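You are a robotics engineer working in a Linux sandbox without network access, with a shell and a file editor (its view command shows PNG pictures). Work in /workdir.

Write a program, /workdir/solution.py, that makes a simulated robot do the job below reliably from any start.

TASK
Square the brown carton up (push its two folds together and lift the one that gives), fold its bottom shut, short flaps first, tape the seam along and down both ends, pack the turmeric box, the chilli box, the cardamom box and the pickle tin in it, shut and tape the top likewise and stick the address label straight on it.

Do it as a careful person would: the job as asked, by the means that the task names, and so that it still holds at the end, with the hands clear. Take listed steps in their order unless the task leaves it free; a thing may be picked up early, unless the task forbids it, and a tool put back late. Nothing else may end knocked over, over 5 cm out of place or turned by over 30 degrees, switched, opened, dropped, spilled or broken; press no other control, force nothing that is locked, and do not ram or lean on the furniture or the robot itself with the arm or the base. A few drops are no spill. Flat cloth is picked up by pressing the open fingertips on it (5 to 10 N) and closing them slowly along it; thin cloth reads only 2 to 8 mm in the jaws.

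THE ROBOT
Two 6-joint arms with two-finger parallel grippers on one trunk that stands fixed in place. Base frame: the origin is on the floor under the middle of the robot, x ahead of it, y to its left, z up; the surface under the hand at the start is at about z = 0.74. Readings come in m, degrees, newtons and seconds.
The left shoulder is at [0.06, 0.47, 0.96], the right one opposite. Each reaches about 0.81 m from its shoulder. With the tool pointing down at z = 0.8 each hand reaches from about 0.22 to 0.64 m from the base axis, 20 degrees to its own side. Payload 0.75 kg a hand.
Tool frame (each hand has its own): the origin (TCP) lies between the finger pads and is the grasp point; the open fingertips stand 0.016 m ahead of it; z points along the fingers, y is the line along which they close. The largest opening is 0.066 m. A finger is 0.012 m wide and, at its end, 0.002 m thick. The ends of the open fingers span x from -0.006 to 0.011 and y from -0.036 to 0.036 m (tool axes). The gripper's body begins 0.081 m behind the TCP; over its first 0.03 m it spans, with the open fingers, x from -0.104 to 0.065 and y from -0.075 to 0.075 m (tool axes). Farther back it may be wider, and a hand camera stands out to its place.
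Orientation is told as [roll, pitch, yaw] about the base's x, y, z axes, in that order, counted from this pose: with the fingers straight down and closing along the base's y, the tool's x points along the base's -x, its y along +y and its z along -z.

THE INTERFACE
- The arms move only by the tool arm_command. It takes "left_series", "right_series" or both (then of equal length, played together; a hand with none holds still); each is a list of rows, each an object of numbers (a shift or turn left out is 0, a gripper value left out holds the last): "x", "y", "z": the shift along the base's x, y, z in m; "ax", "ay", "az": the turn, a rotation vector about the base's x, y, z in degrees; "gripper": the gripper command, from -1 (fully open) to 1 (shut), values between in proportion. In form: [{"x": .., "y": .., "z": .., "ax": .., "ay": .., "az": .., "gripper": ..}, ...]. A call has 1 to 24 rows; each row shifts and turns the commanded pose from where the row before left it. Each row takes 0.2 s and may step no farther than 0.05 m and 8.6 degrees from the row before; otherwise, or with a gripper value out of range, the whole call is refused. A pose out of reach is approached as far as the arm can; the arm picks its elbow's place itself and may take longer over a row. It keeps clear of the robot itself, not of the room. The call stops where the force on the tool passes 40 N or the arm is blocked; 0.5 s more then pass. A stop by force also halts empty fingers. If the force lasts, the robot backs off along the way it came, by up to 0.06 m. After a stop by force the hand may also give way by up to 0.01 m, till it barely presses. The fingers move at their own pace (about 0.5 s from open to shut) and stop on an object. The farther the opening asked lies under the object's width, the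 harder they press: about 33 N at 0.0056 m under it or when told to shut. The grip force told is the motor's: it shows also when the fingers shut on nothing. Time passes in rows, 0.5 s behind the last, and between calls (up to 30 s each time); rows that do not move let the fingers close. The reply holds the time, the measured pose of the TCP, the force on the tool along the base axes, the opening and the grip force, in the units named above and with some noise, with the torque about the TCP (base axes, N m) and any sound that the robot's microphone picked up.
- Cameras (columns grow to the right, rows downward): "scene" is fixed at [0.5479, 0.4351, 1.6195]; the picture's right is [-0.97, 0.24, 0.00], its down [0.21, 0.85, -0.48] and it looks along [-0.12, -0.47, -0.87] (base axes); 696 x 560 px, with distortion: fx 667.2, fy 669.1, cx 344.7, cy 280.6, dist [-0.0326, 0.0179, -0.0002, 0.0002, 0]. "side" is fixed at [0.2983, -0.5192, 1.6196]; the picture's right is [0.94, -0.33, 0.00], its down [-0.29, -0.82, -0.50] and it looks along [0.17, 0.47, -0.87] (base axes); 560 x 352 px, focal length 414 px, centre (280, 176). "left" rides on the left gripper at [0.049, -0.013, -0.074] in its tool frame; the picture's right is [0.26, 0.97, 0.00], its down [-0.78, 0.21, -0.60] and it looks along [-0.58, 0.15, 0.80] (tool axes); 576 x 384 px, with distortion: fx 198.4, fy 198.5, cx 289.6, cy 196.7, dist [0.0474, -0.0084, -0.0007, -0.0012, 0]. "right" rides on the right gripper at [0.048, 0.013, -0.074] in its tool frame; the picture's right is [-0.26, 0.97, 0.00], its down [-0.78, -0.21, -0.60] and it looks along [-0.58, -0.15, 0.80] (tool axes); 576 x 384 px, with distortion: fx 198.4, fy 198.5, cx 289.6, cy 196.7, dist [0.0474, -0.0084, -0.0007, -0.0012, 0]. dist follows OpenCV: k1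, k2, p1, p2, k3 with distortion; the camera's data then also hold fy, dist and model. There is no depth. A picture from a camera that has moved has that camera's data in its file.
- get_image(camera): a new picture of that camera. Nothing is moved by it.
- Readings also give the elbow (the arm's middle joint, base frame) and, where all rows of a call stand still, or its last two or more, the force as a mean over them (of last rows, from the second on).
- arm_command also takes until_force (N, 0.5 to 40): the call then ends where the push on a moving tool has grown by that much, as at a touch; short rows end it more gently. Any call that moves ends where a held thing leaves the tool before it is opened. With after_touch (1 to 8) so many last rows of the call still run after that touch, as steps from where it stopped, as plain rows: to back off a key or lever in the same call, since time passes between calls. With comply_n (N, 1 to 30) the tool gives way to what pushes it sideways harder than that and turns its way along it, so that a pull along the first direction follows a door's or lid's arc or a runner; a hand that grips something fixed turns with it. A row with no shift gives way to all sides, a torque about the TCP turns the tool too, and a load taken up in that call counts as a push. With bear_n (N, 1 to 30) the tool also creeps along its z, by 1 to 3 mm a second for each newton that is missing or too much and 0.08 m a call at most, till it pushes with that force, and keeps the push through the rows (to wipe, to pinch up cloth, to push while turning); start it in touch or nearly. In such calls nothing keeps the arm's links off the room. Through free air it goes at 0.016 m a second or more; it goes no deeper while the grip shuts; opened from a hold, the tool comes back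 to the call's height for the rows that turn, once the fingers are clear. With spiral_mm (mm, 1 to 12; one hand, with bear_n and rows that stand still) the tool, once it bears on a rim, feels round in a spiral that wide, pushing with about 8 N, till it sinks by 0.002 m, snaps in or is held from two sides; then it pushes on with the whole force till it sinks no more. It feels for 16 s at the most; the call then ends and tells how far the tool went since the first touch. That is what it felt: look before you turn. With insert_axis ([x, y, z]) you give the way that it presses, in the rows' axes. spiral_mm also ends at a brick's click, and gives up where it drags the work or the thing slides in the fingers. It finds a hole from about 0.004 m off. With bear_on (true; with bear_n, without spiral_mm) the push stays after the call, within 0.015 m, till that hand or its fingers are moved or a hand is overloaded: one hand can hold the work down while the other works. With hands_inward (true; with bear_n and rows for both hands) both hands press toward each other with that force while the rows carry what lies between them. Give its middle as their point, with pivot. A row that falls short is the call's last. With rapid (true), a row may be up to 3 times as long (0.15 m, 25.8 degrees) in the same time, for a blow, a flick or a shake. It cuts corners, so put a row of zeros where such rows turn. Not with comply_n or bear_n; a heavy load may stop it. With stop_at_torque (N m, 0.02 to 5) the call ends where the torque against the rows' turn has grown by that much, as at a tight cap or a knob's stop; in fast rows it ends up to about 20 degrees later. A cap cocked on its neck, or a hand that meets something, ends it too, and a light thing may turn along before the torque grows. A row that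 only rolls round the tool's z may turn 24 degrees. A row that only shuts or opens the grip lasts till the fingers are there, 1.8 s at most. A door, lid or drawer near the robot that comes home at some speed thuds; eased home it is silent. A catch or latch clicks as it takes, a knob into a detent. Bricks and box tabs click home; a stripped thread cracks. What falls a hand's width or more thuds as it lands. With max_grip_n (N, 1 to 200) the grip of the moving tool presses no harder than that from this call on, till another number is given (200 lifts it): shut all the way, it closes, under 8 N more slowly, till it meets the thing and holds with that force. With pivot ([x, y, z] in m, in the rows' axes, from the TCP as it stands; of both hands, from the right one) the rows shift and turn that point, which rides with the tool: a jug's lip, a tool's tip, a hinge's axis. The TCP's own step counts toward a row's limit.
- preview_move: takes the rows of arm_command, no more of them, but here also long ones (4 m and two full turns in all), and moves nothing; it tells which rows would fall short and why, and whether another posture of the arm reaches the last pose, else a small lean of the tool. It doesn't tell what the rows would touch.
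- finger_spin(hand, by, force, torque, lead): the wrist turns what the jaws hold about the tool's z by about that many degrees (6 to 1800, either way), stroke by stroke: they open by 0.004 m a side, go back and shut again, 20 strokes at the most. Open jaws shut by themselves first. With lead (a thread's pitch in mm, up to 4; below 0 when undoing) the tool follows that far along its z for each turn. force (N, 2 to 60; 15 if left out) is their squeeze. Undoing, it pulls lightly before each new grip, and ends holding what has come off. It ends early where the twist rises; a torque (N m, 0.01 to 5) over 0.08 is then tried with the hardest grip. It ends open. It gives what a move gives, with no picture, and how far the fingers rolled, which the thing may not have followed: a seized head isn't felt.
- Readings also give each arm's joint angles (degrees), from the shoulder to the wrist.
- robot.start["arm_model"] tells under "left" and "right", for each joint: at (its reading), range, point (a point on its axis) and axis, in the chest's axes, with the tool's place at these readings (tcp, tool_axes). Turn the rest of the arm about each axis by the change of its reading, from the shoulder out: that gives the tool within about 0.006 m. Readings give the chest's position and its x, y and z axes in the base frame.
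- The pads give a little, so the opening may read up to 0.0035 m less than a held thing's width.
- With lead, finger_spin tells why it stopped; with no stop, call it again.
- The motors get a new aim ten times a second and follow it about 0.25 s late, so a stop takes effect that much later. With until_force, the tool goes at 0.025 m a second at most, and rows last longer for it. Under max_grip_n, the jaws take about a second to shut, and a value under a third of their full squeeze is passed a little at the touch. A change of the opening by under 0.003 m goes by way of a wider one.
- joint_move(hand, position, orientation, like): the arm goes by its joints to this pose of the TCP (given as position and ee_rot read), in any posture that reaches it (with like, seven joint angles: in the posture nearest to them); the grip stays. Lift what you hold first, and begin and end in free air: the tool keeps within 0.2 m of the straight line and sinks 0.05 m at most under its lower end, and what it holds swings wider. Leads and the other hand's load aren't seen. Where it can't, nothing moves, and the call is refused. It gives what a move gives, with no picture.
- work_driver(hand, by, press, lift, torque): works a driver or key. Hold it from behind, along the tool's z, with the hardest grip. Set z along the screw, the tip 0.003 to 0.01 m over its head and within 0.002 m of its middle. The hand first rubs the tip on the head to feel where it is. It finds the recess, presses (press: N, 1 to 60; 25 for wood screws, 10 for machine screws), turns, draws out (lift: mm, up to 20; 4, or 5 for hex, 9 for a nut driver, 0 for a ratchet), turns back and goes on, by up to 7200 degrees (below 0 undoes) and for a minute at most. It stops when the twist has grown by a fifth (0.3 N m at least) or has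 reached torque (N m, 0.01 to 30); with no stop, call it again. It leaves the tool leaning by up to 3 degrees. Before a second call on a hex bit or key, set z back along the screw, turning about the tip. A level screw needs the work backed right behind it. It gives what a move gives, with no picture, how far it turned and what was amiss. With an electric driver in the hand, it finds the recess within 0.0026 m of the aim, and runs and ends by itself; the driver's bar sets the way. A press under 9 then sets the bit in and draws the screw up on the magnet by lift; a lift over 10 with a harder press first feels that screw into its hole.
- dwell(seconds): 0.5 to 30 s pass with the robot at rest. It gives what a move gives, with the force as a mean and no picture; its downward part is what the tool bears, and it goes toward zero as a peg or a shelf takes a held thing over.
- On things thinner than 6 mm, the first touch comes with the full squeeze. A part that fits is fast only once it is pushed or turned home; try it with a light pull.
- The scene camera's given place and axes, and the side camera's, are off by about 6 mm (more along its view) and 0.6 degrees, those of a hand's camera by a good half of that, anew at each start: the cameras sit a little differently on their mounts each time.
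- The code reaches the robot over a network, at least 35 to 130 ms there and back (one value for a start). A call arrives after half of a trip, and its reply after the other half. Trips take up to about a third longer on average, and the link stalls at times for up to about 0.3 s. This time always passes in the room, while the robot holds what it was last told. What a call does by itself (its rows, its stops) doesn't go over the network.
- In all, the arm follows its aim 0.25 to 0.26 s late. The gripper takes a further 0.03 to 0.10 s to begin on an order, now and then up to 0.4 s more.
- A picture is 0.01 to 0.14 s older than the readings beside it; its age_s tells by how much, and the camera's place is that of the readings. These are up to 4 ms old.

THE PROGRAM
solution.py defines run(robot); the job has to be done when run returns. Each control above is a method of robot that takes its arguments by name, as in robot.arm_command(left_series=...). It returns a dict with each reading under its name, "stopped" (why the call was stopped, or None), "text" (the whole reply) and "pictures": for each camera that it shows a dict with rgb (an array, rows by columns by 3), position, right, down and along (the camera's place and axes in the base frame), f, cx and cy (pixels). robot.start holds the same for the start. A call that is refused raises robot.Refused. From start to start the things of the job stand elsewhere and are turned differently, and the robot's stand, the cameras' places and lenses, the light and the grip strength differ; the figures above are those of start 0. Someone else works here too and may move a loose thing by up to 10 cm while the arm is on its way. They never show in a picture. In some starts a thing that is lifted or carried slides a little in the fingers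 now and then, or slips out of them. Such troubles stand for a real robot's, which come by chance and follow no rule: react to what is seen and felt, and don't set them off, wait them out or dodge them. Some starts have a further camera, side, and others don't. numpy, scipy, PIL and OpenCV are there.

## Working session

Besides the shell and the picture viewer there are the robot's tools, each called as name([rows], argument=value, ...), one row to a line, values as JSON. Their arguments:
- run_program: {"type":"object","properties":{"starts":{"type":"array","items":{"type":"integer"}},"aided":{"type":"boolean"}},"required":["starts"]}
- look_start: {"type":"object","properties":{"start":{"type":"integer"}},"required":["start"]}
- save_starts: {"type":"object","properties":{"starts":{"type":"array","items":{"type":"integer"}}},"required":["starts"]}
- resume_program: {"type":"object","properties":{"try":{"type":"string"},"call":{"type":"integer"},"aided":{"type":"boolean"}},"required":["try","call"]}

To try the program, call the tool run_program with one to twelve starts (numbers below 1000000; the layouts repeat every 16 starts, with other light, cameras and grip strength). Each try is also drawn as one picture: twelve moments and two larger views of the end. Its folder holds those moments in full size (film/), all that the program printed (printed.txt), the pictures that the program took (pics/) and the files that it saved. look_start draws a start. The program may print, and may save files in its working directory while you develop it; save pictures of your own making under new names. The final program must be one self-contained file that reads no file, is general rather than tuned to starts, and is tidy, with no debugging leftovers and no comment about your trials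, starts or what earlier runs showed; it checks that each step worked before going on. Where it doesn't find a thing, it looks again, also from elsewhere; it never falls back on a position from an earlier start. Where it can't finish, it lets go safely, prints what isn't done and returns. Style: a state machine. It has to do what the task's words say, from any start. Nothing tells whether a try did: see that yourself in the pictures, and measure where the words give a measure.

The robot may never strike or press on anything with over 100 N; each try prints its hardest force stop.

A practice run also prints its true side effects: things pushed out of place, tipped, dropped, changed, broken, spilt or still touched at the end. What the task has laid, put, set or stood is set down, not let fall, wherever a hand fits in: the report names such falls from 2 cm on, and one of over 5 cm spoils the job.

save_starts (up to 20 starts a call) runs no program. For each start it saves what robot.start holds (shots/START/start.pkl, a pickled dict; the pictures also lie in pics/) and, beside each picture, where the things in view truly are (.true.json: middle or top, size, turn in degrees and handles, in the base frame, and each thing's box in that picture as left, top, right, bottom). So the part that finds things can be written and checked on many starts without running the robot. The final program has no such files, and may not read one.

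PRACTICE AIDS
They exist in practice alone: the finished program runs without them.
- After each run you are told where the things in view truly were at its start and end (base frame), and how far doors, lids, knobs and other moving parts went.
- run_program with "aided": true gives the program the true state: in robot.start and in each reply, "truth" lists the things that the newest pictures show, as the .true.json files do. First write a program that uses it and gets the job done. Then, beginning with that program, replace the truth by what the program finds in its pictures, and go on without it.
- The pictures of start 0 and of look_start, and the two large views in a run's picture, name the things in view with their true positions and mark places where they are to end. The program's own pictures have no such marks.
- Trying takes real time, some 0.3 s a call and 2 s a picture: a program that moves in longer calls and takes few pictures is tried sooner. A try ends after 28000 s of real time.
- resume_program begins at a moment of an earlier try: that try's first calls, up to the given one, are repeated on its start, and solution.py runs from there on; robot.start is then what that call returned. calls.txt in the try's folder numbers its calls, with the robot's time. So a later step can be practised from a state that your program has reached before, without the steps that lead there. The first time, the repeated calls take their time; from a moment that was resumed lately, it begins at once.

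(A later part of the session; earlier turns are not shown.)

run_program(starts=[16,17,18,19,20,21,22,23,24,25,26,27], aided=true)

```text
start 16: the program ran to its end; ended at 1166 s after 767 calls; force stops 0; side effects: none; picture: runs/064_start16/film.png
truly, at the start (base frame, m): brown carton middle [0.446, -0.085, 0.742], turned -90.0 degrees; turmeric box middle [0.313, 0.108, 0.757], turned -90.0 degrees; brown carton inside top [0.401, -0.085, 0.828], turned -90.0 degrees; chilli box middle [0.371, 0.229, 0.757], turned -142.0 degrees; cardamom box middle [0.453, 0.101, 0.755], turned 70.0 degrees; pickle tin middle [0.473, 0.26, 0.761], turned 174.0 degrees; address label middle [0.566, 0.165, 0.815], turned -90.0 degrees; brown carton left bottom flap middle [0.356, -0.05, 0.749], turned to 0.0 degrees (shut 90.0, open 0.0); brown carton front bottom flap middle [0.352, -0.085, 0.742], turned to 0.0 degrees (shut 90.0, open 0.0); brown carton left wall middle [0.446, -0.05, 0.749], turned to 2.0 degrees (shut 90.0, open 0.0); brown carton back bottom flap middle [0.352, -0.255, 0.752], turned to 0.0 degrees (shut 90.0, open 0.0); brown carton back wall middle [0.446, -0.255, 0.752], turned to 178.0 degrees (shut 90.0, open 0.0); brown carton right bottom flap middle [0.356, -0.29, 0.745], turned to -0.0 degrees (shut 90.0, open 0.0); brown carton left top flap middle [0.536, -0.05, 0.749], turned to 0.0 degrees (shut 90.0, open 0.0); brown carton front top flap middle [0.54, -0.085, 0.742], turned to 0.0 degrees (shut 90.0, open 0.0); brown carton right wall middle [0.446, -0.29, 0.745], turned to 2.0 degrees (shut 90.0, open 0.0)
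truly, at the end (base frame, m): brown carton middle [0.503, -0.142, 0.792], turned -64.0 degrees; address label middle [0.39, -0.203, 0.845], turned -154.0 degrees; brown carton right top flap middle [0.459, -0.253, 0.838], turned to 91.4 degrees (shut 90.0, open 0.0); brown carton back top flap middle [0.387, -0.203, 0.843], turned to 90.3 degrees (shut 90.0, open 0.0); red tape gun middle [0.452, -0.506, 0.769], turned 9.0 degrees; brown carton back wall middle [0.348, -0.222, 0.792], turned to 91.6 degrees (shut 90.0, open 0.0); brown carton right wall middle [0.479, -0.292, 0.792], turned to 88.4 degrees (shut 90.0, open 0.0)
truly, parts that move: brown carton left bottom flap turns from 90 (shut) to 0 (open) degrees: 0 at the start, 0 to 94.3 on the way, 89.7 at the end; brown carton front bottom flap turns from 90 (shut) to 0 (open) degrees: 0 at the start, 0 to 90.3 on the way, 90 at the end; brown carton left wall turns from 90 (shut) to 0 (open) degrees: 2 at the start, 2 to 135 on the way, 88.4 at the end; brown carton back bottom flap turns from 90 (shut) to 0 (open) degrees: 0 at the start, -0.4 to 90.3 on the way, 90 at the end; brown carton back wall turns from 90 (shut) to 0 (open) degrees: 178 at the start, 45 to 178 on the way, 91.6 at the end; brown carton right bottom flap turns from 90 (shut) to 0 (open) degrees: -0 at the start, -0 to 172 on the way, 89.7 at the end; brown carton left top flap turns from 90 (shut) to 0 (open) degrees: 0 at the start, 0 to 94.2 on the way, 90 at the end; brown carton front top flap turns from 90 (shut) to 0 (open) degrees: 0 at the start, 0 to 90.3 on the way, 90.2 at the end
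No tape on the left end.
The job is done.

start 17: the program ran to its end; ended at 1151 s after 780 calls; force stops 0; side effects: none; picture: runs/064_start17/film.png
truly, at the start (base frame, m): brown carton middle [0.46, -0.231, 0.742], turned -92.0 degrees; turmeric box middle [0.382, 0.225, 0.757], turned -31.0 degrees; brown carton inside top [0.415, -0.229, 0.828], turned -92.0 degrees; chilli box middle [0.388, 0.072, 0.757], turned 30.0 degrees; cardamom box middle [0.539, 0.222, 0.755], turned 149.0 degrees; pickle tin middle [0.383, -0.047, 0.761], turned 126.0 degrees; address label middle [0.578, 0.038, 0.815], turned -89.0 degrees; brown carton back wall middle [0.453, -0.401, 0.752], turned to 178.0 degrees (shut 90.0, open 0.0); brown carton left wall middle [0.461, -0.196, 0.749], turned to 2.0 degrees (shut 90.0, open 0.0); brown carton back bottom flap middle [0.359, -0.397, 0.752], turned to 0.0 degrees (shut 90.0, open 0.0); brown carton back top flap middle [0.547, -0.404, 0.752], turned to 0.0 degrees (shut 90.0, open 0.0); brown carton front bottom flap middle [0.366, -0.227, 0.742], turned to 0.0 degrees (shut 90.0, open 0.0); brown carton front top flap middle [0.554, -0.235, 0.742], turned to 0.0 degrees (shut 90.0, open 0.0); brown carton left bottom flap middle [0.371, -0.192, 0.749], turned to 0.0 degrees (shut 90.0, open 0.0); brown carton left top flap middle [0.551, -0.199, 0.749], turned to 0.0 degrees (shut 90.0, open 0.0); label feeder middle [0.604, 0.039, 0.777], turned -89.0 degrees
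truly, at the end (base frame, m): brown carton middle [0.519, -0.119, 0.792], turned -54.0 degrees; address label middle [0.418, -0.204, 0.845], turned -145.0 degrees; brown carton back top flap middle [0.417, -0.2, 0.843], turned to 90.2 degrees (shut 90.0, open 0.0); brown carton right top flap middle [0.495, -0.237, 0.839], turned to 90.5 degrees (shut 90.0, open 0.0)
truly, parts that move: brown carton back wall turns from 90 (shut) to 0 (open) degrees: 178 at the start, 45 to 178 on the way, 92.3 at the end; brown carton left wall turns from 90 (shut) to 0 (open) degrees: 2 at the start, 2 to 135 on the way, 87.7 at the end; brown carton back bottom flap turns from 90 (shut) to 0 (open) degrees: 0 at the start, 0 to 90.3 on the way, 90 at the end; brown carton back top flap turns from 90 (shut) to 0 (open) degrees: 0 at the start, -1.4 to 90.3 on the way, 90.2 at the end; brown carton front bottom flap turns from 90 (shut) to 0 (open) degrees: 0 at the start, -0.5 to 90.3 on the way, 90 at the end; brown carton front top flap turns from 90 (shut) to 0 (open) degrees: 0 at the start, -0.2 to 90.3 on the way, 90.2 at the end; brown carton left bottom flap turns from 90 (shut) to 0 (open) degrees: 0 at the start, 0 to 94.8 on the way, 89.7 at the end; brown carton left top flap turns from 90 (shut) to 0 (open) degrees: 0 at the start, 0 to 94.8 on the way, 89.9 at the end
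Trouble in tape: forced.
Trouble in tape: forced.
Trouble in check_tape: the tape does not hold the flaps.
The job is done.

start 18: the program ran to its end; ended at 1230 s after 808 calls; force stops 0; side effects: none; picture: runs/064_start18/film.png
truly, at the start (base frame, m): brown carton middle [0.496, -0.185, 0.742], turned -90.0 degrees; turmeric box middle [0.35, -0.007, 0.757], turned 166.0 degrees; brown carton inside top [0.451, -0.185, 0.828], turned -90.0 degrees; chilli box middle [0.399, 0.149, 0.757], turned -157.0 degrees; cardamom box middle [0.501, 0.02, 0.755], turned -80.0 degrees; pickle tin middle [0.51, 0.212, 0.761], turned 25.0 degrees; address label middle [0.616, 0.065, 0.815], turned -90.0 degrees; brown carton left bottom flap middle [0.406, -0.15, 0.749], turned to 0.0 degrees (shut 90.0, open 0.0); brown carton front bottom flap middle [0.402, -0.185, 0.742], turned to 0.0 degrees (shut 90.0, open 0.0); brown carton left wall middle [0.496, -0.15, 0.749], turned to 2.0 degrees (shut 90.0, open 0.0); brown carton back bottom flap middle [0.402, -0.355, 0.752], turned to 0.0 degrees (shut 90.0, open 0.0); brown carton left top flap middle [0.586, -0.15, 0.749], turned to 0.0 degrees (shut 90.0, open 0.0); brown carton right bottom flap middle [0.406, -0.39, 0.745], turned to -0.0 degrees (shut 90.0, open 0.0); brown carton back wall middle [0.496, -0.355, 0.752], turned to 178.0 degrees (shut 90.0, open 0.0); brown carton front top flap middle [0.59, -0.185, 0.742], turned to 0.0 degrees (shut 90.0, open 0.0); brown carton right wall middle [0.496, -0.39, 0.745], turned to 2.0 degrees (shut 90.0, open 0.0)
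truly, at the end (base frame, m): brown carton middle [0.512, -0.146, 0.792], turned -64.0 degrees; address label middle [0.399, -0.206, 0.845], turned -153.0 degrees; brown carton right top flap middle [0.468, -0.257, 0.839], turned to 90.7 degrees (shut 90.0, open 0.0); brown carton back top flap middle [0.397, -0.208, 0.843], turned to 90.1 degrees (shut 90.0, open 0.0); brown carton back wall middle [0.358, -0.227, 0.792], turned to 91.8 degrees (shut 90.0, open 0.0); brown carton right wall middle [0.489, -0.296, 0.792], turned to 88.2 degrees (shut 90.0, open 0.0)
truly, parts that move: brown carton left bottom flap turns from 90 (shut) to 0 (open) degrees: 0 at the start, 0 to 94.8 on the way, 89.7 at the end; brown carton front bottom flap turns from 90 (shut) to 0 (open) degrees: 0 at the start, 0 to 90.3 on the way, 90 at the end; brown carton left wall turns from 90 (shut) to 0 (open) degrees: 2 at the start, 2 to 135 on the way, 88.2 at the end; brown carton back bottom flap turns from 90 (shut) to 0 (open) degrees: 0 at the start, 0 to 90.3 on the way, 90 at the end; brown carton left top flap turns from 90 (shut) to 0 (open) degrees: 0 at the start, 0 to 94.4 on the way, 89.9 at the end; brown carton right bottom flap turns from 90 (shut) to 0 (open) degrees: -0 at the start, -0 to 172 on the way, 89.7 at the end; brown carton back wall turns from 90 (shut) to 0 (open) degrees: 178 at the start, 45 to 178 on the way, 91.8 at the end; brown carton front top flap turns from 90 (shut) to 0 (open) degrees: 0 at the start, -0.4 to 90.3 on the way, 90.1 at the end
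No tape on the left end.
Trouble in check_tape: the tape does not hold the flaps.
The job is done.

start 19: the program ran to its end; ended at 1088 s after 732 calls; force stops 0; side effects: none; picture: runs/064_start19/film.png
truly, at the start (base frame, m): brown carton middle [0.509, -0.007, 0.742], turned -90.0 degrees; turmeric box middle [0.318, 0.113, 0.757], turned -31.0 degrees; brown carton inside top [0.464, -0.007, 0.828], turned -90.0 degrees; chilli box middle [0.377, 0.314, 0.757], turned -90.0 degrees; cardamom box middle [0.412, 0.184, 0.755], turned -91.0 degrees; pickle tin middle [0.616, 0.351, 0.761], turned -14.0 degrees; address label middle [0.539, 0.225, 0.815], turned -91.0 degrees; brown carton back bottom flap middle [0.417, -0.177, 0.752], turned to 0.0 degrees (shut 90.0, open 0.0); brown carton front bottom flap middle [0.415, -0.007, 0.742], turned to 0.0 degrees (shut 90.0, open 0.0); brown carton left bottom flap middle [0.419, 0.028, 0.749], turned to 0.0 degrees (shut 90.0, open 0.0); brown carton right bottom flap middle [0.421, -0.212, 0.745], turned to -0.0 degrees (shut 90.0, open 0.0); brown carton back wall middle [0.511, -0.177, 0.752], turned to 178.0 degrees (shut 90.0, open 0.0); brown carton left wall middle [0.509, 0.028, 0.749], turned to 2.0 degrees (shut 90.0, open 0.0); brown carton right wall middle [0.511, -0.212, 0.745], turned to 2.0 degrees (shut 90.0, open 0.0); label feeder middle [0.565, 0.225, 0.777], turned -91.0 degrees; brown carton back top flap middle [0.604, -0.176, 0.752], turned to 0.0 degrees (shut 90.0, open 0.0)
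truly, at the end (base frame, m): brown carton middle [0.52, -0.112, 0.792], turned -51.0 degrees; address label middle [0.421, -0.194, 0.845], turned -141.0 degrees; brown carton back top flap middle [0.42, -0.195, 0.843], turned to 90.2 degrees (shut 90.0, open 0.0); brown carton right top flap middle [0.503, -0.228, 0.837], turned to 92.9 degrees (shut 90.0, open 0.0)
truly, parts that move: brown carton back bottom flap turns from 90 (shut) to 0 (open) degrees: 0 at the start, -0.5 to 90.3 on the way, 90 at the end; brown carton front bottom flap turns from 90 (shut) to 0 (open) degrees: 0 at the start, -0.1 to 90.3 on the way, 90 at the end; brown carton left bottom flap turns from 90 (shut) to 0 (open) degrees: 0 at the start, 0 to 94.8 on the way, 89.7 at the end; brown carton right bottom flap turns from 90 (shut) to 0 (open) degrees: -0 at the start, -0 to 172 on the way, 89.7 at the end; brown carton back wall turns from 90 (shut) to 0 (open) degrees: 178 at the start, 45 to 178 on the way, 90.3 at the end; brown carton left wall turns from 90 (shut) to 0 (open) degrees: 2 at the start, 2 to 135 on the way, 89.7 at the end; brown carton right wall turns from 90 (shut) to 0 (open) degrees: 2 at the start, 2 to 135 on the way, 89.7 at the end; brown carton back top flap turns from 90 (shut) to 0 (open) degrees: 0 at the start, -1 to 90.3 on the way, 90.2 at the end
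Trouble in tape: forced.
Trouble in tape: forced.
The job is done.

start 20: the program ran to its end; ended at 1195 s after 752 calls; force stops 0; side effects: pa carton back bottom is still touched; pa carton front bottom is still touched; picture: runs/064_start20/film.png
truly, at the start (base frame, m): brown carton middle [0.514, -0.186, 0.742], turned -94.0 degrees; turmeric box middle [0.446, 0.02, 0.757], turned -6.0 degrees; brown carton inside top [0.47, -0.183, 0.828], turned -94.0 degrees; chilli box middle [0.437, 0.157, 0.757], turned 25.0 degrees; cardamom box middle [0.547, 0.028, 0.755], turned -98.0 degrees; pickle tin middle [0.507, 0.292, 0.761], turned -64.0 degrees; address label middle [0.657, 0.147, 0.815], turned -63.0 degrees; brown carton front bottom flap middle [0.421, -0.18, 0.742], turned to 0.0 degrees (shut 90.0, open 0.0); brown carton left bottom flap middle [0.427, -0.145, 0.749], turned to 0.0 degrees (shut 90.0, open 0.0); brown carton back bottom flap middle [0.41, -0.349, 0.752], turned to 0.0 degrees (shut 90.0, open 0.0); brown carton left wall middle [0.517, -0.151, 0.749], turned to 2.0 degrees (shut 90.0, open 0.0); brown carton back wall middle [0.504, -0.355, 0.752], turned to 178.0 degrees (shut 90.0, open 0.0); brown carton left top flap middle [0.606, -0.156, 0.749], turned to 0.0 degrees (shut 90.0, open 0.0); brown carton front top flap middle [0.608, -0.192, 0.742], turned to 0.0 degrees (shut 90.0, open 0.0); brown carton back top flap middle [0.597, -0.361, 0.752], turned to 0.0 degrees (shut 90.0, open 0.0)
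truly, at the end (base frame, m): brown carton middle [0.353, -0.224, 0.877], turned -61.0 degrees; turmeric box middle [0.395, 0.276, 0.757], turned 173.0 degrees; brown carton inside top [0.428, -0.181, 0.922], turned -61.0 degrees; chilli box middle [0.416, 0.177, 0.757], turned 25.0 degrees; cardamom box middle [0.55, 0.195, 0.755], turned -99.0 degrees; pickle tin middle [0.507, 0.292, 0.761], turned -64.0 degrees; address label middle [0.657, 0.147, 0.815], turned -63.0 degrees; brown carton left bottom flap middle [0.39, -0.116, 0.923], turned to 89.9 degrees (shut 90.0, open 0.0); brown carton left wall middle [0.371, -0.078, 0.876], turned to 87.7 degrees (shut 90.0, open 0.0); brown carton front bottom flap middle [0.39, -0.202, 0.927], turned to 90.1 degrees (shut 90.0, open 0.0); brown carton back bottom flap middle [0.47, -0.165, 0.928], turned to 90.2 degrees (shut 90.0, open 0.0); brown carton back wall middle [0.508, -0.144, 0.878], turned to 92.3 degrees (shut 90.0, open 0.0); brown carton left top flap middle [0.372, -0.078, 0.786], turned to -0.3 degrees (shut 90.0, open 0.0); brown carton right bottom flap middle [0.47, -0.252, 0.925], turned to 90.2 degrees (shut 90.0, open 0.0); brown carton front top flap middle [0.355, -0.224, 0.783], turned to 0.2 degrees (shut 90.0, open 0.0); brown carton back top flap middle [0.508, -0.145, 0.784], turned to 1.0 degrees (shut 90.0, open 0.0)
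truly, parts that move: brown carton front bottom flap turns from 90 (shut) to 0 (open) degrees: 0 at the start, 0 to 90.3 on the way, 90.1 at the end; brown carton left bottom flap turns from 90 (shut) to 0 (open) degrees: 0 at the start, 0 to 94.1 on the way, 89.9 at the end; brown carton back bottom flap turns from 90 (shut) to 0 (open) degrees: 0 at the start, -0.4 to 90.3 on the way, 90.2 at the end; brown carton left wall turns from 90 (shut) to 0 (open) degrees: 2 at the start, 2 to 135 on the way, 87.7 at the end; brown carton back wall turns from 90 (shut) to 0 (open) degrees: 178 at the start, 45 to 178 on the way, 92.3 at the end; brown carton left top flap turns from 90 (shut) to 0 (open) degrees: 0 at the start, -0.4 to 0 on the way, -0.3 at the end; brown carton front top flap turns from 90 (shut) to 0 (open) degrees: 0 at the start, -1.6 to 2.8 on the way, 0.2 at the end; brown carton back top flap turns from 90 (shut) to 0 (open) degrees: 0 at the start, -3.4 to 2.8 on the way, 1 at the end
No tape on the left end.
No tape on the left end.
Trouble in check_tape: the tape does not hold the flaps.
No tape on the left end.
No tape on the left end.
No tape on the left end.
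halted

start 21: the program ran to its end; ended at 1427 s after 933 calls; force stops 0; side effects: pa carton back top is still touched; pa carton front top is still touched; picture: runs/064_start21/film.png
truly, at the start (base frame, m): brown carton middle [0.531, -0.216, 0.742], turned -98.0 degrees; turmeric box middle [0.413, -0.015, 0.757], turned 93.0 degrees; brown carton inside top [0.487, -0.21, 0.828], turned -98.0 degrees; chilli box middle [0.358, 0.141, 0.757], turned -142.0 degrees; cardamom box middle [0.497, 0.106, 0.755], turned 18.0 degrees; pickle tin middle [0.574, 0.2, 0.761], turned 134.0 degrees; address label middle [0.616, 0.065, 0.815], turned -90.0 degrees; brown carton front bottom flap middle [0.438, -0.203, 0.742], turned to 0.0 degrees (shut 90.0, open 0.0); brown carton left bottom flap middle [0.447, -0.169, 0.749], turned to 0.0 degrees (shut 90.0, open 0.0); brown carton back bottom flap middle [0.415, -0.371, 0.752], turned to 0.0 degrees (shut 90.0, open 0.0); brown carton left wall middle [0.536, -0.181, 0.749], turned to 2.0 degrees (shut 90.0, open 0.0); brown carton back wall middle [0.508, -0.384, 0.752], turned to 178.0 degrees (shut 90.0, open 0.0); brown carton left top flap middle [0.625, -0.194, 0.749], turned to 0.0 degrees (shut 90.0, open 0.0); brown carton front top flap middle [0.624, -0.229, 0.742], turned to 0.0 degrees (shut 90.0, open 0.0); brown carton back top flap middle [0.601, -0.397, 0.752], turned to 0.0 degrees (shut 90.0, open 0.0)
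truly, at the end (base frame, m): brown carton middle [0.51, -0.143, 0.792], turned -64.0 degrees; address label middle [0.616, 0.065, 0.815], turned -90.0 degrees; brown carton left top flap middle [0.4, -0.113, 0.839], turned to 90.0 degrees (shut 90.0, open 0.0); brown carton left wall middle [0.379, -0.075, 0.792], turned to 87.9 degrees (shut 90.0, open 0.0); brown carton front top flap middle [0.471, -0.162, 0.843], turned to 90.2 degrees (shut 90.0, open 0.0); brown carton back top flap middle [0.395, -0.206, 0.843], turned to 90.1 degrees (shut 90.0, open 0.0); brown carton back wall middle [0.356, -0.225, 0.792], turned to 92.1 degrees (shut 90.0, open 0.0); brown carton right top flap middle [0.466, -0.256, 0.835], turned to 95.0 degrees (shut 90.0, open 0.0); brown carton right wall middle [0.486, -0.294, 0.792], turned to 87.9 degrees (shut 90.0, open 0.0); label feeder middle [0.642, 0.065, 0.777], turned -90.0 degrees
truly, parts that move: brown carton front bottom flap turns from 90 (shut) to 0 (open) degrees: 0 at the start, -0.3 to 90.3 on the way, 90 at the end; brown carton left bottom flap turns from 90 (shut) to 0 (open) degrees: 0 at the start, 0 to 94.3 on the way, 89.7 at the end; brown carton back bottom flap turns from 90 (shut) to 0 (open) degrees: 0 at the start, -0.2 to 90.3 on the way, 90 at the end; brown carton left wall turns from 90 (shut) to 0 (open) degrees: 2 at the start, 2 to 135 on the way, 87.9 at the end; brown carton back wall turns from 90 (shut) to 0 (open) degrees: 178 at the start, 45 to 178 on the way, 92.1 at the end; brown carton left top flap turns from 90 (shut) to 0 (open) degrees: 0 at the start, -0.1 to 94.4 on the way, 90 at the end; brown carton front top flap turns from 90 (shut) to 0 (open) degrees: 0 at the start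, -0.8 to 90.3 on the way, 90.2 at the end; brown carton back top flap turns from 90 (shut) to 0 (open) degrees: 0 at the start, -2.6 to 90.3 on the way, 90.1 at the end
No tape on the left end.
No tape on the left end.
No tape on the left end.
No tape on the left end.
halted

start 22: the program ran to its end; ended at 1140 s after 736 calls; force stops 0; side effects: none; picture: runs/064_start22/film.png
truly, at the start (base frame, m): brown carton middle [0.46, -0.081, 0.742], turned -83.0 degrees; turmeric box middle [0.381, 0.138, 0.757], turned 131.0 degrees; brown carton inside top [0.415, -0.086, 0.828], turned -83.0 degrees; chilli box middle [0.406, 0.3, 0.757], turned 102.0 degrees; cardamom box middle [0.531, 0.131, 0.755], turned 35.0 degrees; pickle tin middle [0.507, 0.305, 0.761], turned -106.0 degrees; address label middle [0.602, 0.286, 0.815], turned -79.0 degrees; brown carton left bottom flap middle [0.366, -0.057, 0.749], turned to 0.0 degrees (shut 90.0, open 0.0); brown carton front bottom flap middle [0.367, -0.093, 0.742], turned to 0.0 degrees (shut 90.0, open 0.0); brown carton left wall middle [0.455, -0.046, 0.749], turned to 2.0 degrees (shut 90.0, open 0.0); brown carton back bottom flap middle [0.389, -0.261, 0.752], turned to 0.0 degrees (shut 90.0, open 0.0); brown carton back wall middle [0.482, -0.249, 0.752], turned to 178.0 degrees (shut 90.0, open 0.0); brown carton left top flap middle [0.544, -0.034, 0.749], turned to 0.0 degrees (shut 90.0, open 0.0); brown carton front top flap middle [0.553, -0.068, 0.742], turned to 0.0 degrees (shut 90.0, open 0.0); brown carton back top flap middle [0.575, -0.237, 0.752], turned to 0.0 degrees (shut 90.0, open 0.0); label feeder middle [0.628, 0.291, 0.777], turned -79.0 degrees
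truly, at the end (base frame, m): brown carton middle [0.522, -0.114, 0.792], turned -53.0 degrees; address label middle [0.421, -0.194, 0.845], turned -142.0 degrees; brown carton back top flap middle [0.419, -0.194, 0.843], turned to 90.1 degrees (shut 90.0, open 0.0); brown carton right top flap middle [0.502, -0.23, 0.836], turned to 94.5 degrees (shut 90.0, open 0.0)
truly, parts that move: brown carton left bottom flap turns from 90 (shut) to 0 (open) degrees: 0 at the start, 0 to 94.5 on the way, 89.7 at the end; brown carton front bottom flap turns from 90 (shut) to 0 (open) degrees: 0 at the start, 0 to 90.3 on the way, 90 at the end; brown carton left wall turns from 90 (shut) to 0 (open) degrees: 2 at the start, 2 to 135 on the way, 89.7 at the end; brown carton back bottom flap turns from 90 (shut) to 0 (open) degrees: 0 at the start, 0 to 90.3 on the way, 90 at the end; brown carton back wall turns from 90 (shut) to 0 (open) degrees: 178 at the start, 45 to 178 on the way, 90.3 at the end; brown carton left top flap turns from 90 (shut) to 0 (open) degrees: 0 at the start, 0 to 94.9 on the way, 89.9 at the end; brown carton front top flap turns from 90 (shut) to 0 (open) degrees: 0 at the start, 0 to 90.3 on the way, 90.2 at the end; brown carton back top flap turns from 90 (shut) to 0 (open) degrees: 0 at the start, -2.2 to 90.3 on the way, 90.1 at the end
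Trouble in tape: forced.
Trouble in tape: forced.
The job is done.

start 23: the program ran to its end; ended at 1358 s after 778 calls; force stops 0; side effects: none; picture: runs/064_start23/film.png
truly, at the start (base frame, m): brown carton middle [0.501, -0.207, 0.742], turned -101.0 degrees; turmeric box middle [0.395, 0.243, 0.757], turned 103.0 degrees; brown carton inside top [0.457, -0.198, 0.828], turned -101.0 degrees; chilli box middle [0.371, 0.132, 0.757], turned 26.0 degrees; cardamom box middle [0.398, 0.026, 0.755], turned -151.0 degrees; pickle tin middle [0.555, -0.014, 0.761], turned -155.0 degrees; address label middle [0.576, 0.165, 0.815], turned -108.0 degrees; brown carton left bottom flap middle [0.42, -0.155, 0.749], turned to 0.0 degrees (shut 90.0, open 0.0); brown carton front bottom flap middle [0.409, -0.188, 0.742], turned to 0.0 degrees (shut 90.0, open 0.0); brown carton left wall middle [0.508, -0.173, 0.749], turned to 2.0 degrees (shut 90.0, open 0.0); brown carton back bottom flap middle [0.375, -0.355, 0.752], turned to 0.0 degrees (shut 90.0, open 0.0); brown carton left top flap middle [0.596, -0.19, 0.749], turned to 0.0 degrees (shut 90.0, open 0.0); brown carton back wall middle [0.467, -0.374, 0.752], turned to 178.0 degrees (shut 90.0, open 0.0); brown carton front top flap middle [0.593, -0.226, 0.742], turned to 0.0 degrees (shut 90.0, open 0.0); label feeder middle [0.601, 0.157, 0.777], turned -108.0 degrees; brown carton back top flap middle [0.559, -0.392, 0.752], turned to 0.0 degrees (shut 90.0, open 0.0)
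truly, at the end (base frame, m): brown carton middle [0.455, -0.221, 0.876], turned -26.0 degrees; turmeric box middle [0.395, 0.243, 0.757], turned 103.0 degrees; brown carton inside top [0.493, -0.142, 0.921], turned -26.0 degrees; chilli box middle [0.371, 0.132, 0.757], turned 26.0 degrees; cardamom box middle [0.484, 0.266, 0.755], turned -120.0 degrees; pickle tin middle [0.625, -0.043, 0.761], turned -144.0 degrees; address label middle [0.576, 0.165, 0.815], turned -108.0 degrees; brown carton front bottom flap middle [0.474, -0.182, 0.927], turned to 90.2 degrees (shut 90.0, open 0.0); brown carton left bottom flap middle [0.423, -0.11, 0.923], turned to 89.9 degrees (shut 90.0, open 0.0); brown carton right bottom flap middle [0.566, -0.176, 0.923], turned to 90.2 degrees (shut 90.0, open 0.0)
truly, parts that move: brown carton left bottom flap turns from 90 (shut) to 0 (open) degrees: 0 at the start, 0 to 94.2 on the way, 89.9 at the end; brown carton front bottom flap turns from 90 (shut) to 0 (open) degrees: 0 at the start, -0.5 to 90.3 on the way, 90.2 at the end; brown carton left wall turns from 90 (shut) to 0 (open) degrees: 2 at the start, 2 to 135 on the way, 88.8 at the end; brown carton back bottom flap turns from 90 (shut) to 0 (open) degrees: 0 at the start, -0.9 to 90.3 on the way, 90.2 at the end; brown carton left top flap turns from 90 (shut) to 0 (open) degrees: 0 at the start, 0 to 0 on the way, -0 at the end; brown carton back wall turns from 90 (shut) to 0 (open) degrees: 178 at the start, 45 to 178 on the way, 91.2 at the end; brown carton front top flap turns from 90 (shut) to 0 (open) degrees: 0 at the start, -0.6 to 1 on the way, 0.2 at the end; brown carton back top flap turns from 90 (shut) to 0 (open) degrees: 0 at the start, -2.8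 to 2 on the way, 1.5 at the end
No tape on the left end.
No tape on the left end.
No tape on the left end.
No tape on the left end.
Trouble in place_carton: the right arm has no way to the carton.
Trouble in check_tape: the right arm has no way to the carton.
Trouble in check_tape: the right arm has no way to the carton.
Trouble in check_tape: the right arm has no way to the carton.
Trouble in check_tape: the right arm has no way to the carton.
Trouble in check_tape: the right arm has no way to the carton.
Trouble in check_tape: the right arm has no way to the carton.
Not done: shut and tape the bottom; pack the goods; shut and tape the top; stick the label on straight.

start 24: the program ran to its end; ended at 913 s after 599 calls; force stops 5, the hardest at 40 N; side effects: none; picture: runs/064_start24/film.png
truly, at the start (base frame, m): brown carton middle [0.482, -0.207, 0.742], turned -96.0 degrees; turmeric box middle [0.327, 0.05, 0.757], turned -159.0 degrees; brown carton inside top [0.438, -0.202, 0.828], turned -96.0 degrees; chilli box middle [0.321, 0.176, 0.757], turned 78.0 degrees; cardamom box middle [0.462, -0.011, 0.755], turned 115.0 degrees; pickle tin middle [0.481, 0.164, 0.761], turned 77.0 degrees; address label middle [0.572, 0.027, 0.815], turned -100.0 degrees; brown carton left bottom flap middle [0.397, -0.162, 0.749], turned to 0.0 degrees (shut 90.0, open 0.0); brown carton front bottom flap middle [0.389, -0.197, 0.742], turned to 0.0 degrees (shut 90.0, open 0.0); brown carton left wall middle [0.486, -0.172, 0.749], turned to 2.0 degrees (shut 90.0, open 0.0); brown carton back bottom flap middle [0.37, -0.366, 0.752], turned to 0.0 degrees (shut 90.0, open 0.0); brown carton back wall middle [0.463, -0.376, 0.752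], turned to 178.0 degrees (shut 90.0, open 0.0); brown carton left top flap middle [0.575, -0.182, 0.749], turned to 0.0 degrees (shut 90.0, open 0.0); brown carton front top flap middle [0.575, -0.218, 0.742], turned to 0.0 degrees (shut 90.0, open 0.0); label feeder middle [0.598, 0.023, 0.777], turned -100.0 degrees; brown carton back top flap middle [0.556, -0.387, 0.752], turned to -0.1 degrees (shut 90.0, open 0.0)
truly, at the end (base frame, m): brown carton middle [0.363, -0.25, 0.876], turned -61.0 degrees; turmeric box middle [0.293, 0.065, 0.757], turned -159.0 degrees; brown carton inside top [0.438, -0.207, 0.921], turned -61.0 degrees; chilli box middle [0.321, 0.176, 0.757], turned 78.0 degrees; cardamom box middle [0.551, 0.222, 0.755], turned 115.0 degrees; pickle tin middle [0.481, 0.164, 0.761], turned 77.0 degrees; address label middle [0.572, 0.027, 0.815], turned -100.0 degrees; brown carton front bottom flap middle [0.4, -0.229, 0.927], turned to 90.0 degrees (shut 90.0, open 0.0); brown carton right bottom flap middle [0.479, -0.277, 0.923], turned to 90.0 degrees (shut 90.0, open 0.0); brown carton right wall middle [0.499, -0.316, 0.876], turned to 88.4 degrees (shut 90.0, open 0.0); brown carton back bottom flap middle [0.479, -0.19, 0.927], turned to 89.9 degrees (shut 90.0, open 0.0); brown carton left bottom flap middle [0.4, -0.141, 0.923], turned to 89.7 degrees (shut 90.0, open 0.0); brown carton front top flap middle [0.363, -0.249, 0.783], turned to 0.7 degrees (shut 90.0, open 0.0); brown carton back wall middle [0.516, -0.169, 0.876], turned to 91.6 degrees (shut 90.0, open 0.0)
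truly, parts that move: brown carton left bottom flap turns from 90 (shut) to 0 (open) degrees: 0 at the start, 0 to 94.6 on the way, 89.7 at the end; brown carton front bottom flap turns from 90 (shut) to 0 (open) degrees: 0 at the start, 0 to 90.3 on the way, 90 at the end; brown carton left wall turns from 90 (shut) to 0 (open) degrees: 2 at the start, 2 to 135 on the way, 88.4 at the end; brown carton back bottom flap turns from 90 (shut) to 0 (open) degrees: 0 at the start, -0.1 to 90.3 on the way, 89.9 at the end; brown carton back wall turns from 90 (shut) to 0 (open) degrees: 178 at the start, 45 to 178 on the way, 91.6 at the end; brown carton left top flap turns from 90 (shut) to 0 (open) degrees: 0 at the start, 0 to 7.9 on the way, 1.4 at the end; brown carton front top flap turns from 90 (shut) to 0 (open) degrees: 0 at the start, 0 to 1.1 on the way, 0.7 at the end; brown carton back top flap turns from 90 (shut) to 0 (open) degrees: -0.1 at the start, -2.6 to 1.8 on the way, 0.3 at the end
Trouble in check_tape: the tape does not hold the flaps.
Trouble in shut: a move was stopped.
Trouble in shut: a move was stopped.
Trouble in shut: a move was stopped.
Trouble in shut: a move was stopped.
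Trouble in shut: a move was stopped.
Not done: shut and tape the bottom; pack the goods; shut and tape the top; stick the label on straight.

start 25: the program ran to its end; ended at 1006 s after 658 calls; force stops 0; side effects: none; picture: runs/064_start25/film.png
truly, at the start (base frame, m): brown carton middle [0.477, -0.238, 0.742], turned -88.0 degrees; turmeric box middle [0.329, 0.003, 0.757], turned -82.0 degrees; brown carton inside top [0.433, -0.24, 0.828], turned -88.0 degrees; chilli box middle [0.366, 0.199, 0.757], turned -50.0 degrees; cardamom box middle [0.461, -0.011, 0.755], turned -56.0 degrees; pickle tin middle [0.49, 0.088, 0.761], turned -40.0 degrees; address label middle [0.581, -0.006, 0.815], turned -93.0 degrees; brown carton left bottom flap middle [0.386, -0.206, 0.749], turned to 0.0 degrees (shut 90.0, open 0.0); brown carton front bottom flap middle [0.384, -0.242, 0.742], turned to 0.0 degrees (shut 90.0, open 0.0); brown carton left wall middle [0.476, -0.203, 0.749], turned to 2.0 degrees (shut 90.0, open 0.0); label feeder middle [0.607, -0.007, 0.777], turned -93.0 degrees; brown carton back bottom flap middle [0.389, -0.411, 0.752], turned to 0.0 degrees (shut 90.0, open 0.0); brown carton back wall middle [0.483, -0.408, 0.752], turned to 178.0 degrees (shut 90.0, open 0.0); brown carton right bottom flap middle [0.395, -0.446, 0.745], turned to -0.0 degrees (shut 90.0, open 0.0); brown carton left top flap middle [0.566, -0.2, 0.749], turned to 0.0 degrees (shut 90.0, open 0.0); brown carton front top flap middle [0.571, -0.235, 0.742], turned to 0.0 degrees (shut 90.0, open 0.0)
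truly, at the end (base frame, m): brown carton middle [0.521, -0.124, 0.792], turned -54.0 degrees; address label middle [0.415, -0.203, 0.845], turned -146.0 degrees; brown carton back top flap middle [0.419, -0.205, 0.843], turned to 90.3 degrees (shut 90.0, open 0.0); brown carton right top flap middle [0.497, -0.242, 0.838], turned to 91.0 degrees (shut 90.0, open 0.0); brown carton back wall middle [0.384, -0.23, 0.792], turned to 92.0 degrees (shut 90.0, open 0.0)
truly, parts that move: brown carton left bottom flap turns from 90 (shut) to 0 (open) degrees: 0 at the start, 0 to 94.9 on the way, 89.7 at the end; brown carton front bottom flap turns from 90 (shut) to 0 (open) degrees: 0 at the start, 0 to 90.3 on the way, 90 at the end; brown carton left wall turns from 90 (shut) to 0 (open) degrees: 2 at the start, 2 to 135 on the way, 88 at the end; brown carton back bottom flap turns from 90 (shut) to 0 (open) degrees: 0 at the start, 0 to 90.3 on the way, 90 at the end; brown carton back wall turns from 90 (shut) to 0 (open) degrees: 178 at the start, 45 to 178 on the way, 92 at the end; brown carton right bottom flap turns from 90 (shut) to 0 (open) degrees: -0 at the start, -0 to 172 on the way, 89.7 at the end; brown carton left top flap turns from 90 (shut) to 0 (open) degrees: 0 at the start, 0 to 94.2 on the way, 90 at the end; brown carton front top flap turns from 90 (shut) to 0 (open) degrees: 0 at the start, -0.6 to 90.3 on the way, 90.2 at the end
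Trouble in pack: a move was stopped.
The job is done.

start 26: the program ran to its end; ended at 1438 s after 970 calls; force stops 0; side effects: none; picture: runs/064_start26/film.png
truly, at the start (base frame, m): brown carton middle [0.39, -0.167, 0.742], turned -80.0 degrees; turmeric box middle [0.323, 0.042, 0.757], turned 47.0 degrees; brown carton inside top [0.346, -0.174, 0.828], turned -80.0 degrees; chilli box middle [0.364, 0.286, 0.757], turned 94.0 degrees; cardamom box middle [0.481, 0.057, 0.755], turned -59.0 degrees; pickle tin middle [0.34, 0.173, 0.761], turned -124.0 degrees; address label middle [0.621, 0.108, 0.815], turned -113.0 degrees; brown carton left wall middle [0.384, -0.132, 0.749], turned to 2.0 degrees (shut 90.0, open 0.0); brown carton left bottom flap middle [0.295, -0.148, 0.749], turned to 0.0 degrees (shut 90.0, open 0.0); brown carton front bottom flap middle [0.298, -0.183, 0.742], turned to 0.0 degrees (shut 90.0, open 0.0); brown carton left top flap middle [0.473, -0.116, 0.749], turned to 0.0 degrees (shut 90.0, open 0.0); brown carton front top flap middle [0.483, -0.15, 0.742], turned to 0.0 degrees (shut 90.0, open 0.0); brown carton back wall middle [0.42, -0.334, 0.752], turned to 178.0 degrees (shut 90.0, open 0.0); brown carton back bottom flap middle [0.327, -0.35, 0.752], turned to 0.0 degrees (shut 90.0, open 0.0); brown carton back top flap middle [0.512, -0.318, 0.752], turned to 0.0 degrees (shut 90.0, open 0.0); brown carton right wall middle [0.426, -0.369, 0.745], turned to 2.0 degrees (shut 90.0, open 0.0)
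truly, at the end (base frame, m): brown carton middle [0.509, -0.142, 0.792], turned -64.0 degrees; address label middle [0.396, -0.202, 0.845], turned -154.0 degrees; brown carton right top flap middle [0.465, -0.254, 0.838], turned to 91.0 degrees (shut 90.0, open 0.0); brown carton back top flap middle [0.394, -0.204, 0.843], turned to 90.2 degrees (shut 90.0, open 0.0); brown carton back wall middle [0.356, -0.222, 0.792], turned to 92.3 degrees (shut 90.0, open 0.0); brown carton right wall middle [0.485, -0.292, 0.792], turned to 87.7 degrees (shut 90.0, open 0.0)
truly, parts that move: brown carton left wall turns from 90 (shut) to 0 (open) degrees: 2 at the start, 2 to 135 on the way, 87.7 at the end; brown carton left bottom flap turns from 90 (shut) to 0 (open) degrees: 0 at the start, 0 to 94.5 on the way, 89.7 at the end; brown carton front bottom flap turns from 90 (shut) to 0 (open) degrees: 0 at the start, -0.3 to 90.3 on the way, 90 at the end; brown carton left top flap turns from 90 (shut) to 0 (open) degrees: 0 at the start, 0 to 94.6 on the way, 89.9 at the end; brown carton front top flap turns from 90 (shut) to 0 (open) degrees: 0 at the start, -0.9 to 90.3 on the way, 90.2 at the end; brown carton back wall turns from 90 (shut) to 0 (open) degrees: 178 at the start, 45 to 178 on the way, 92.3 at the end; brown carton back bottom flap turns from 90 (shut) to 0 (open) degrees: 0 at the start, -1.9 to 90.3 on the way, 90 at the end; brown carton back top flap turns from 90 (shut) to 0 (open) degrees: 0 at the start, -1.2 to 90.3 on the way, 90.2 at the end
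Trouble in square_up: the carton is not in sight.
Trouble in check_tape: the tape does not hold the flaps.
Trouble in check_tape: the tape does not hold the flaps.
The job is done.

start 27: the program ran to its end; ended at 1035 s after 678 calls; force stops 0; side effects: none; picture: runs/064_start27/film.png
truly, at the start (base frame, m): brown carton middle [0.446, -0.085, 0.742], turned -90.0 degrees; turmeric box middle [0.285, 0.101, 0.757], turned -86.0 degrees; brown carton inside top [0.401, -0.085, 0.828], turned -90.0 degrees; chilli box middle [0.465, 0.156, 0.757], turned -125.0 degrees; cardamom box middle [0.471, 0.298, 0.755], turned 8.0 degrees; pickle tin middle [0.367, 0.317, 0.761], turned -64.0 degrees; address label middle [0.566, 0.165, 0.815], turned -90.0 degrees; brown carton left bottom flap middle [0.356, -0.05, 0.749], turned to 0.0 degrees (shut 90.0, open 0.0); brown carton front bottom flap middle [0.352, -0.085, 0.742], turned to 0.0 degrees (shut 90.0, open 0.0); brown carton left wall middle [0.446, -0.05, 0.749], turned to 2.0 degrees (shut 90.0, open 0.0); brown carton back bottom flap middle [0.352, -0.255, 0.752], turned to 0.0 degrees (shut 90.0, open 0.0); brown carton right bottom flap middle [0.356, -0.29, 0.745], turned to -0.0 degrees (shut 90.0, open 0.0); brown carton back wall middle [0.446, -0.255, 0.752], turned to 178.0 degrees (shut 90.0, open 0.0); brown carton left top flap middle [0.536, -0.05, 0.749], turned to 0.0 degrees (shut 90.0, open 0.0); brown carton front top flap middle [0.54, -0.085, 0.742], turned to 0.0 degrees (shut 90.0, open 0.0); brown carton right wall middle [0.446, -0.29, 0.745], turned to 2.0 degrees (shut 90.0, open 0.0)
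truly, at the end (base frame, m): brown carton middle [0.526, -0.118, 0.792], turned -56.0 degrees; address label middle [0.427, -0.193, 0.845], turned -145.0 degrees; brown carton back top flap middle [0.422, -0.197, 0.843], turned to 90.2 degrees (shut 90.0, open 0.0); brown carton right top flap middle [0.499, -0.236, 0.839], turned to 90.8 degrees (shut 90.0, open 0.0); red tape gun middle [0.451, -0.504, 0.769], turned 9.0 degrees; brown carton back wall middle [0.386, -0.221, 0.792], turned to 92.3 degrees (shut 90.0, open 0.0)
truly, parts that move: brown carton left bottom flap turns from 90 (shut) to 0 (open) degrees: 0 at the start, 0 to 94.5 on the way, 89.7 at the end; brown carton front bottom flap turns from 90 (shut) to 0 (open) degrees: 0 at the start, -0.7 to 90.3 on the way, 90 at the end; brown carton left wall turns from 90 (shut) to 0 (open) degrees: 2 at the start, 2 to 135 on the way, 87.7 at the end; brown carton back bottom flap turns from 90 (shut) to 0 (open) degrees: 0 at the start, 0 to 90.3 on the way, 90 at the end; brown carton right bottom flap turns from 90 (shut) to 0 (open) degrees: -0 at the start, -0 to 172 on the way, 89.7 at the end; brown carton back wall turns from 90 (shut) to 0 (open) degrees: 178 at the start, 45 to 178 on the way, 92.3 at the end; brown carton left top flap turns from 90 (shut) to 0 (open) degrees: 0 at the start, 0 to 94.8 on the way, 89.9 at the end; brown carton front top flap turns from 90 (shut) to 0 (open) degrees: 0 at the start, -0.3 to 90.3 on the way, 90.2 at the end
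Trouble in tape: forced.
Trouble in tape: forced.
The job is done.
```

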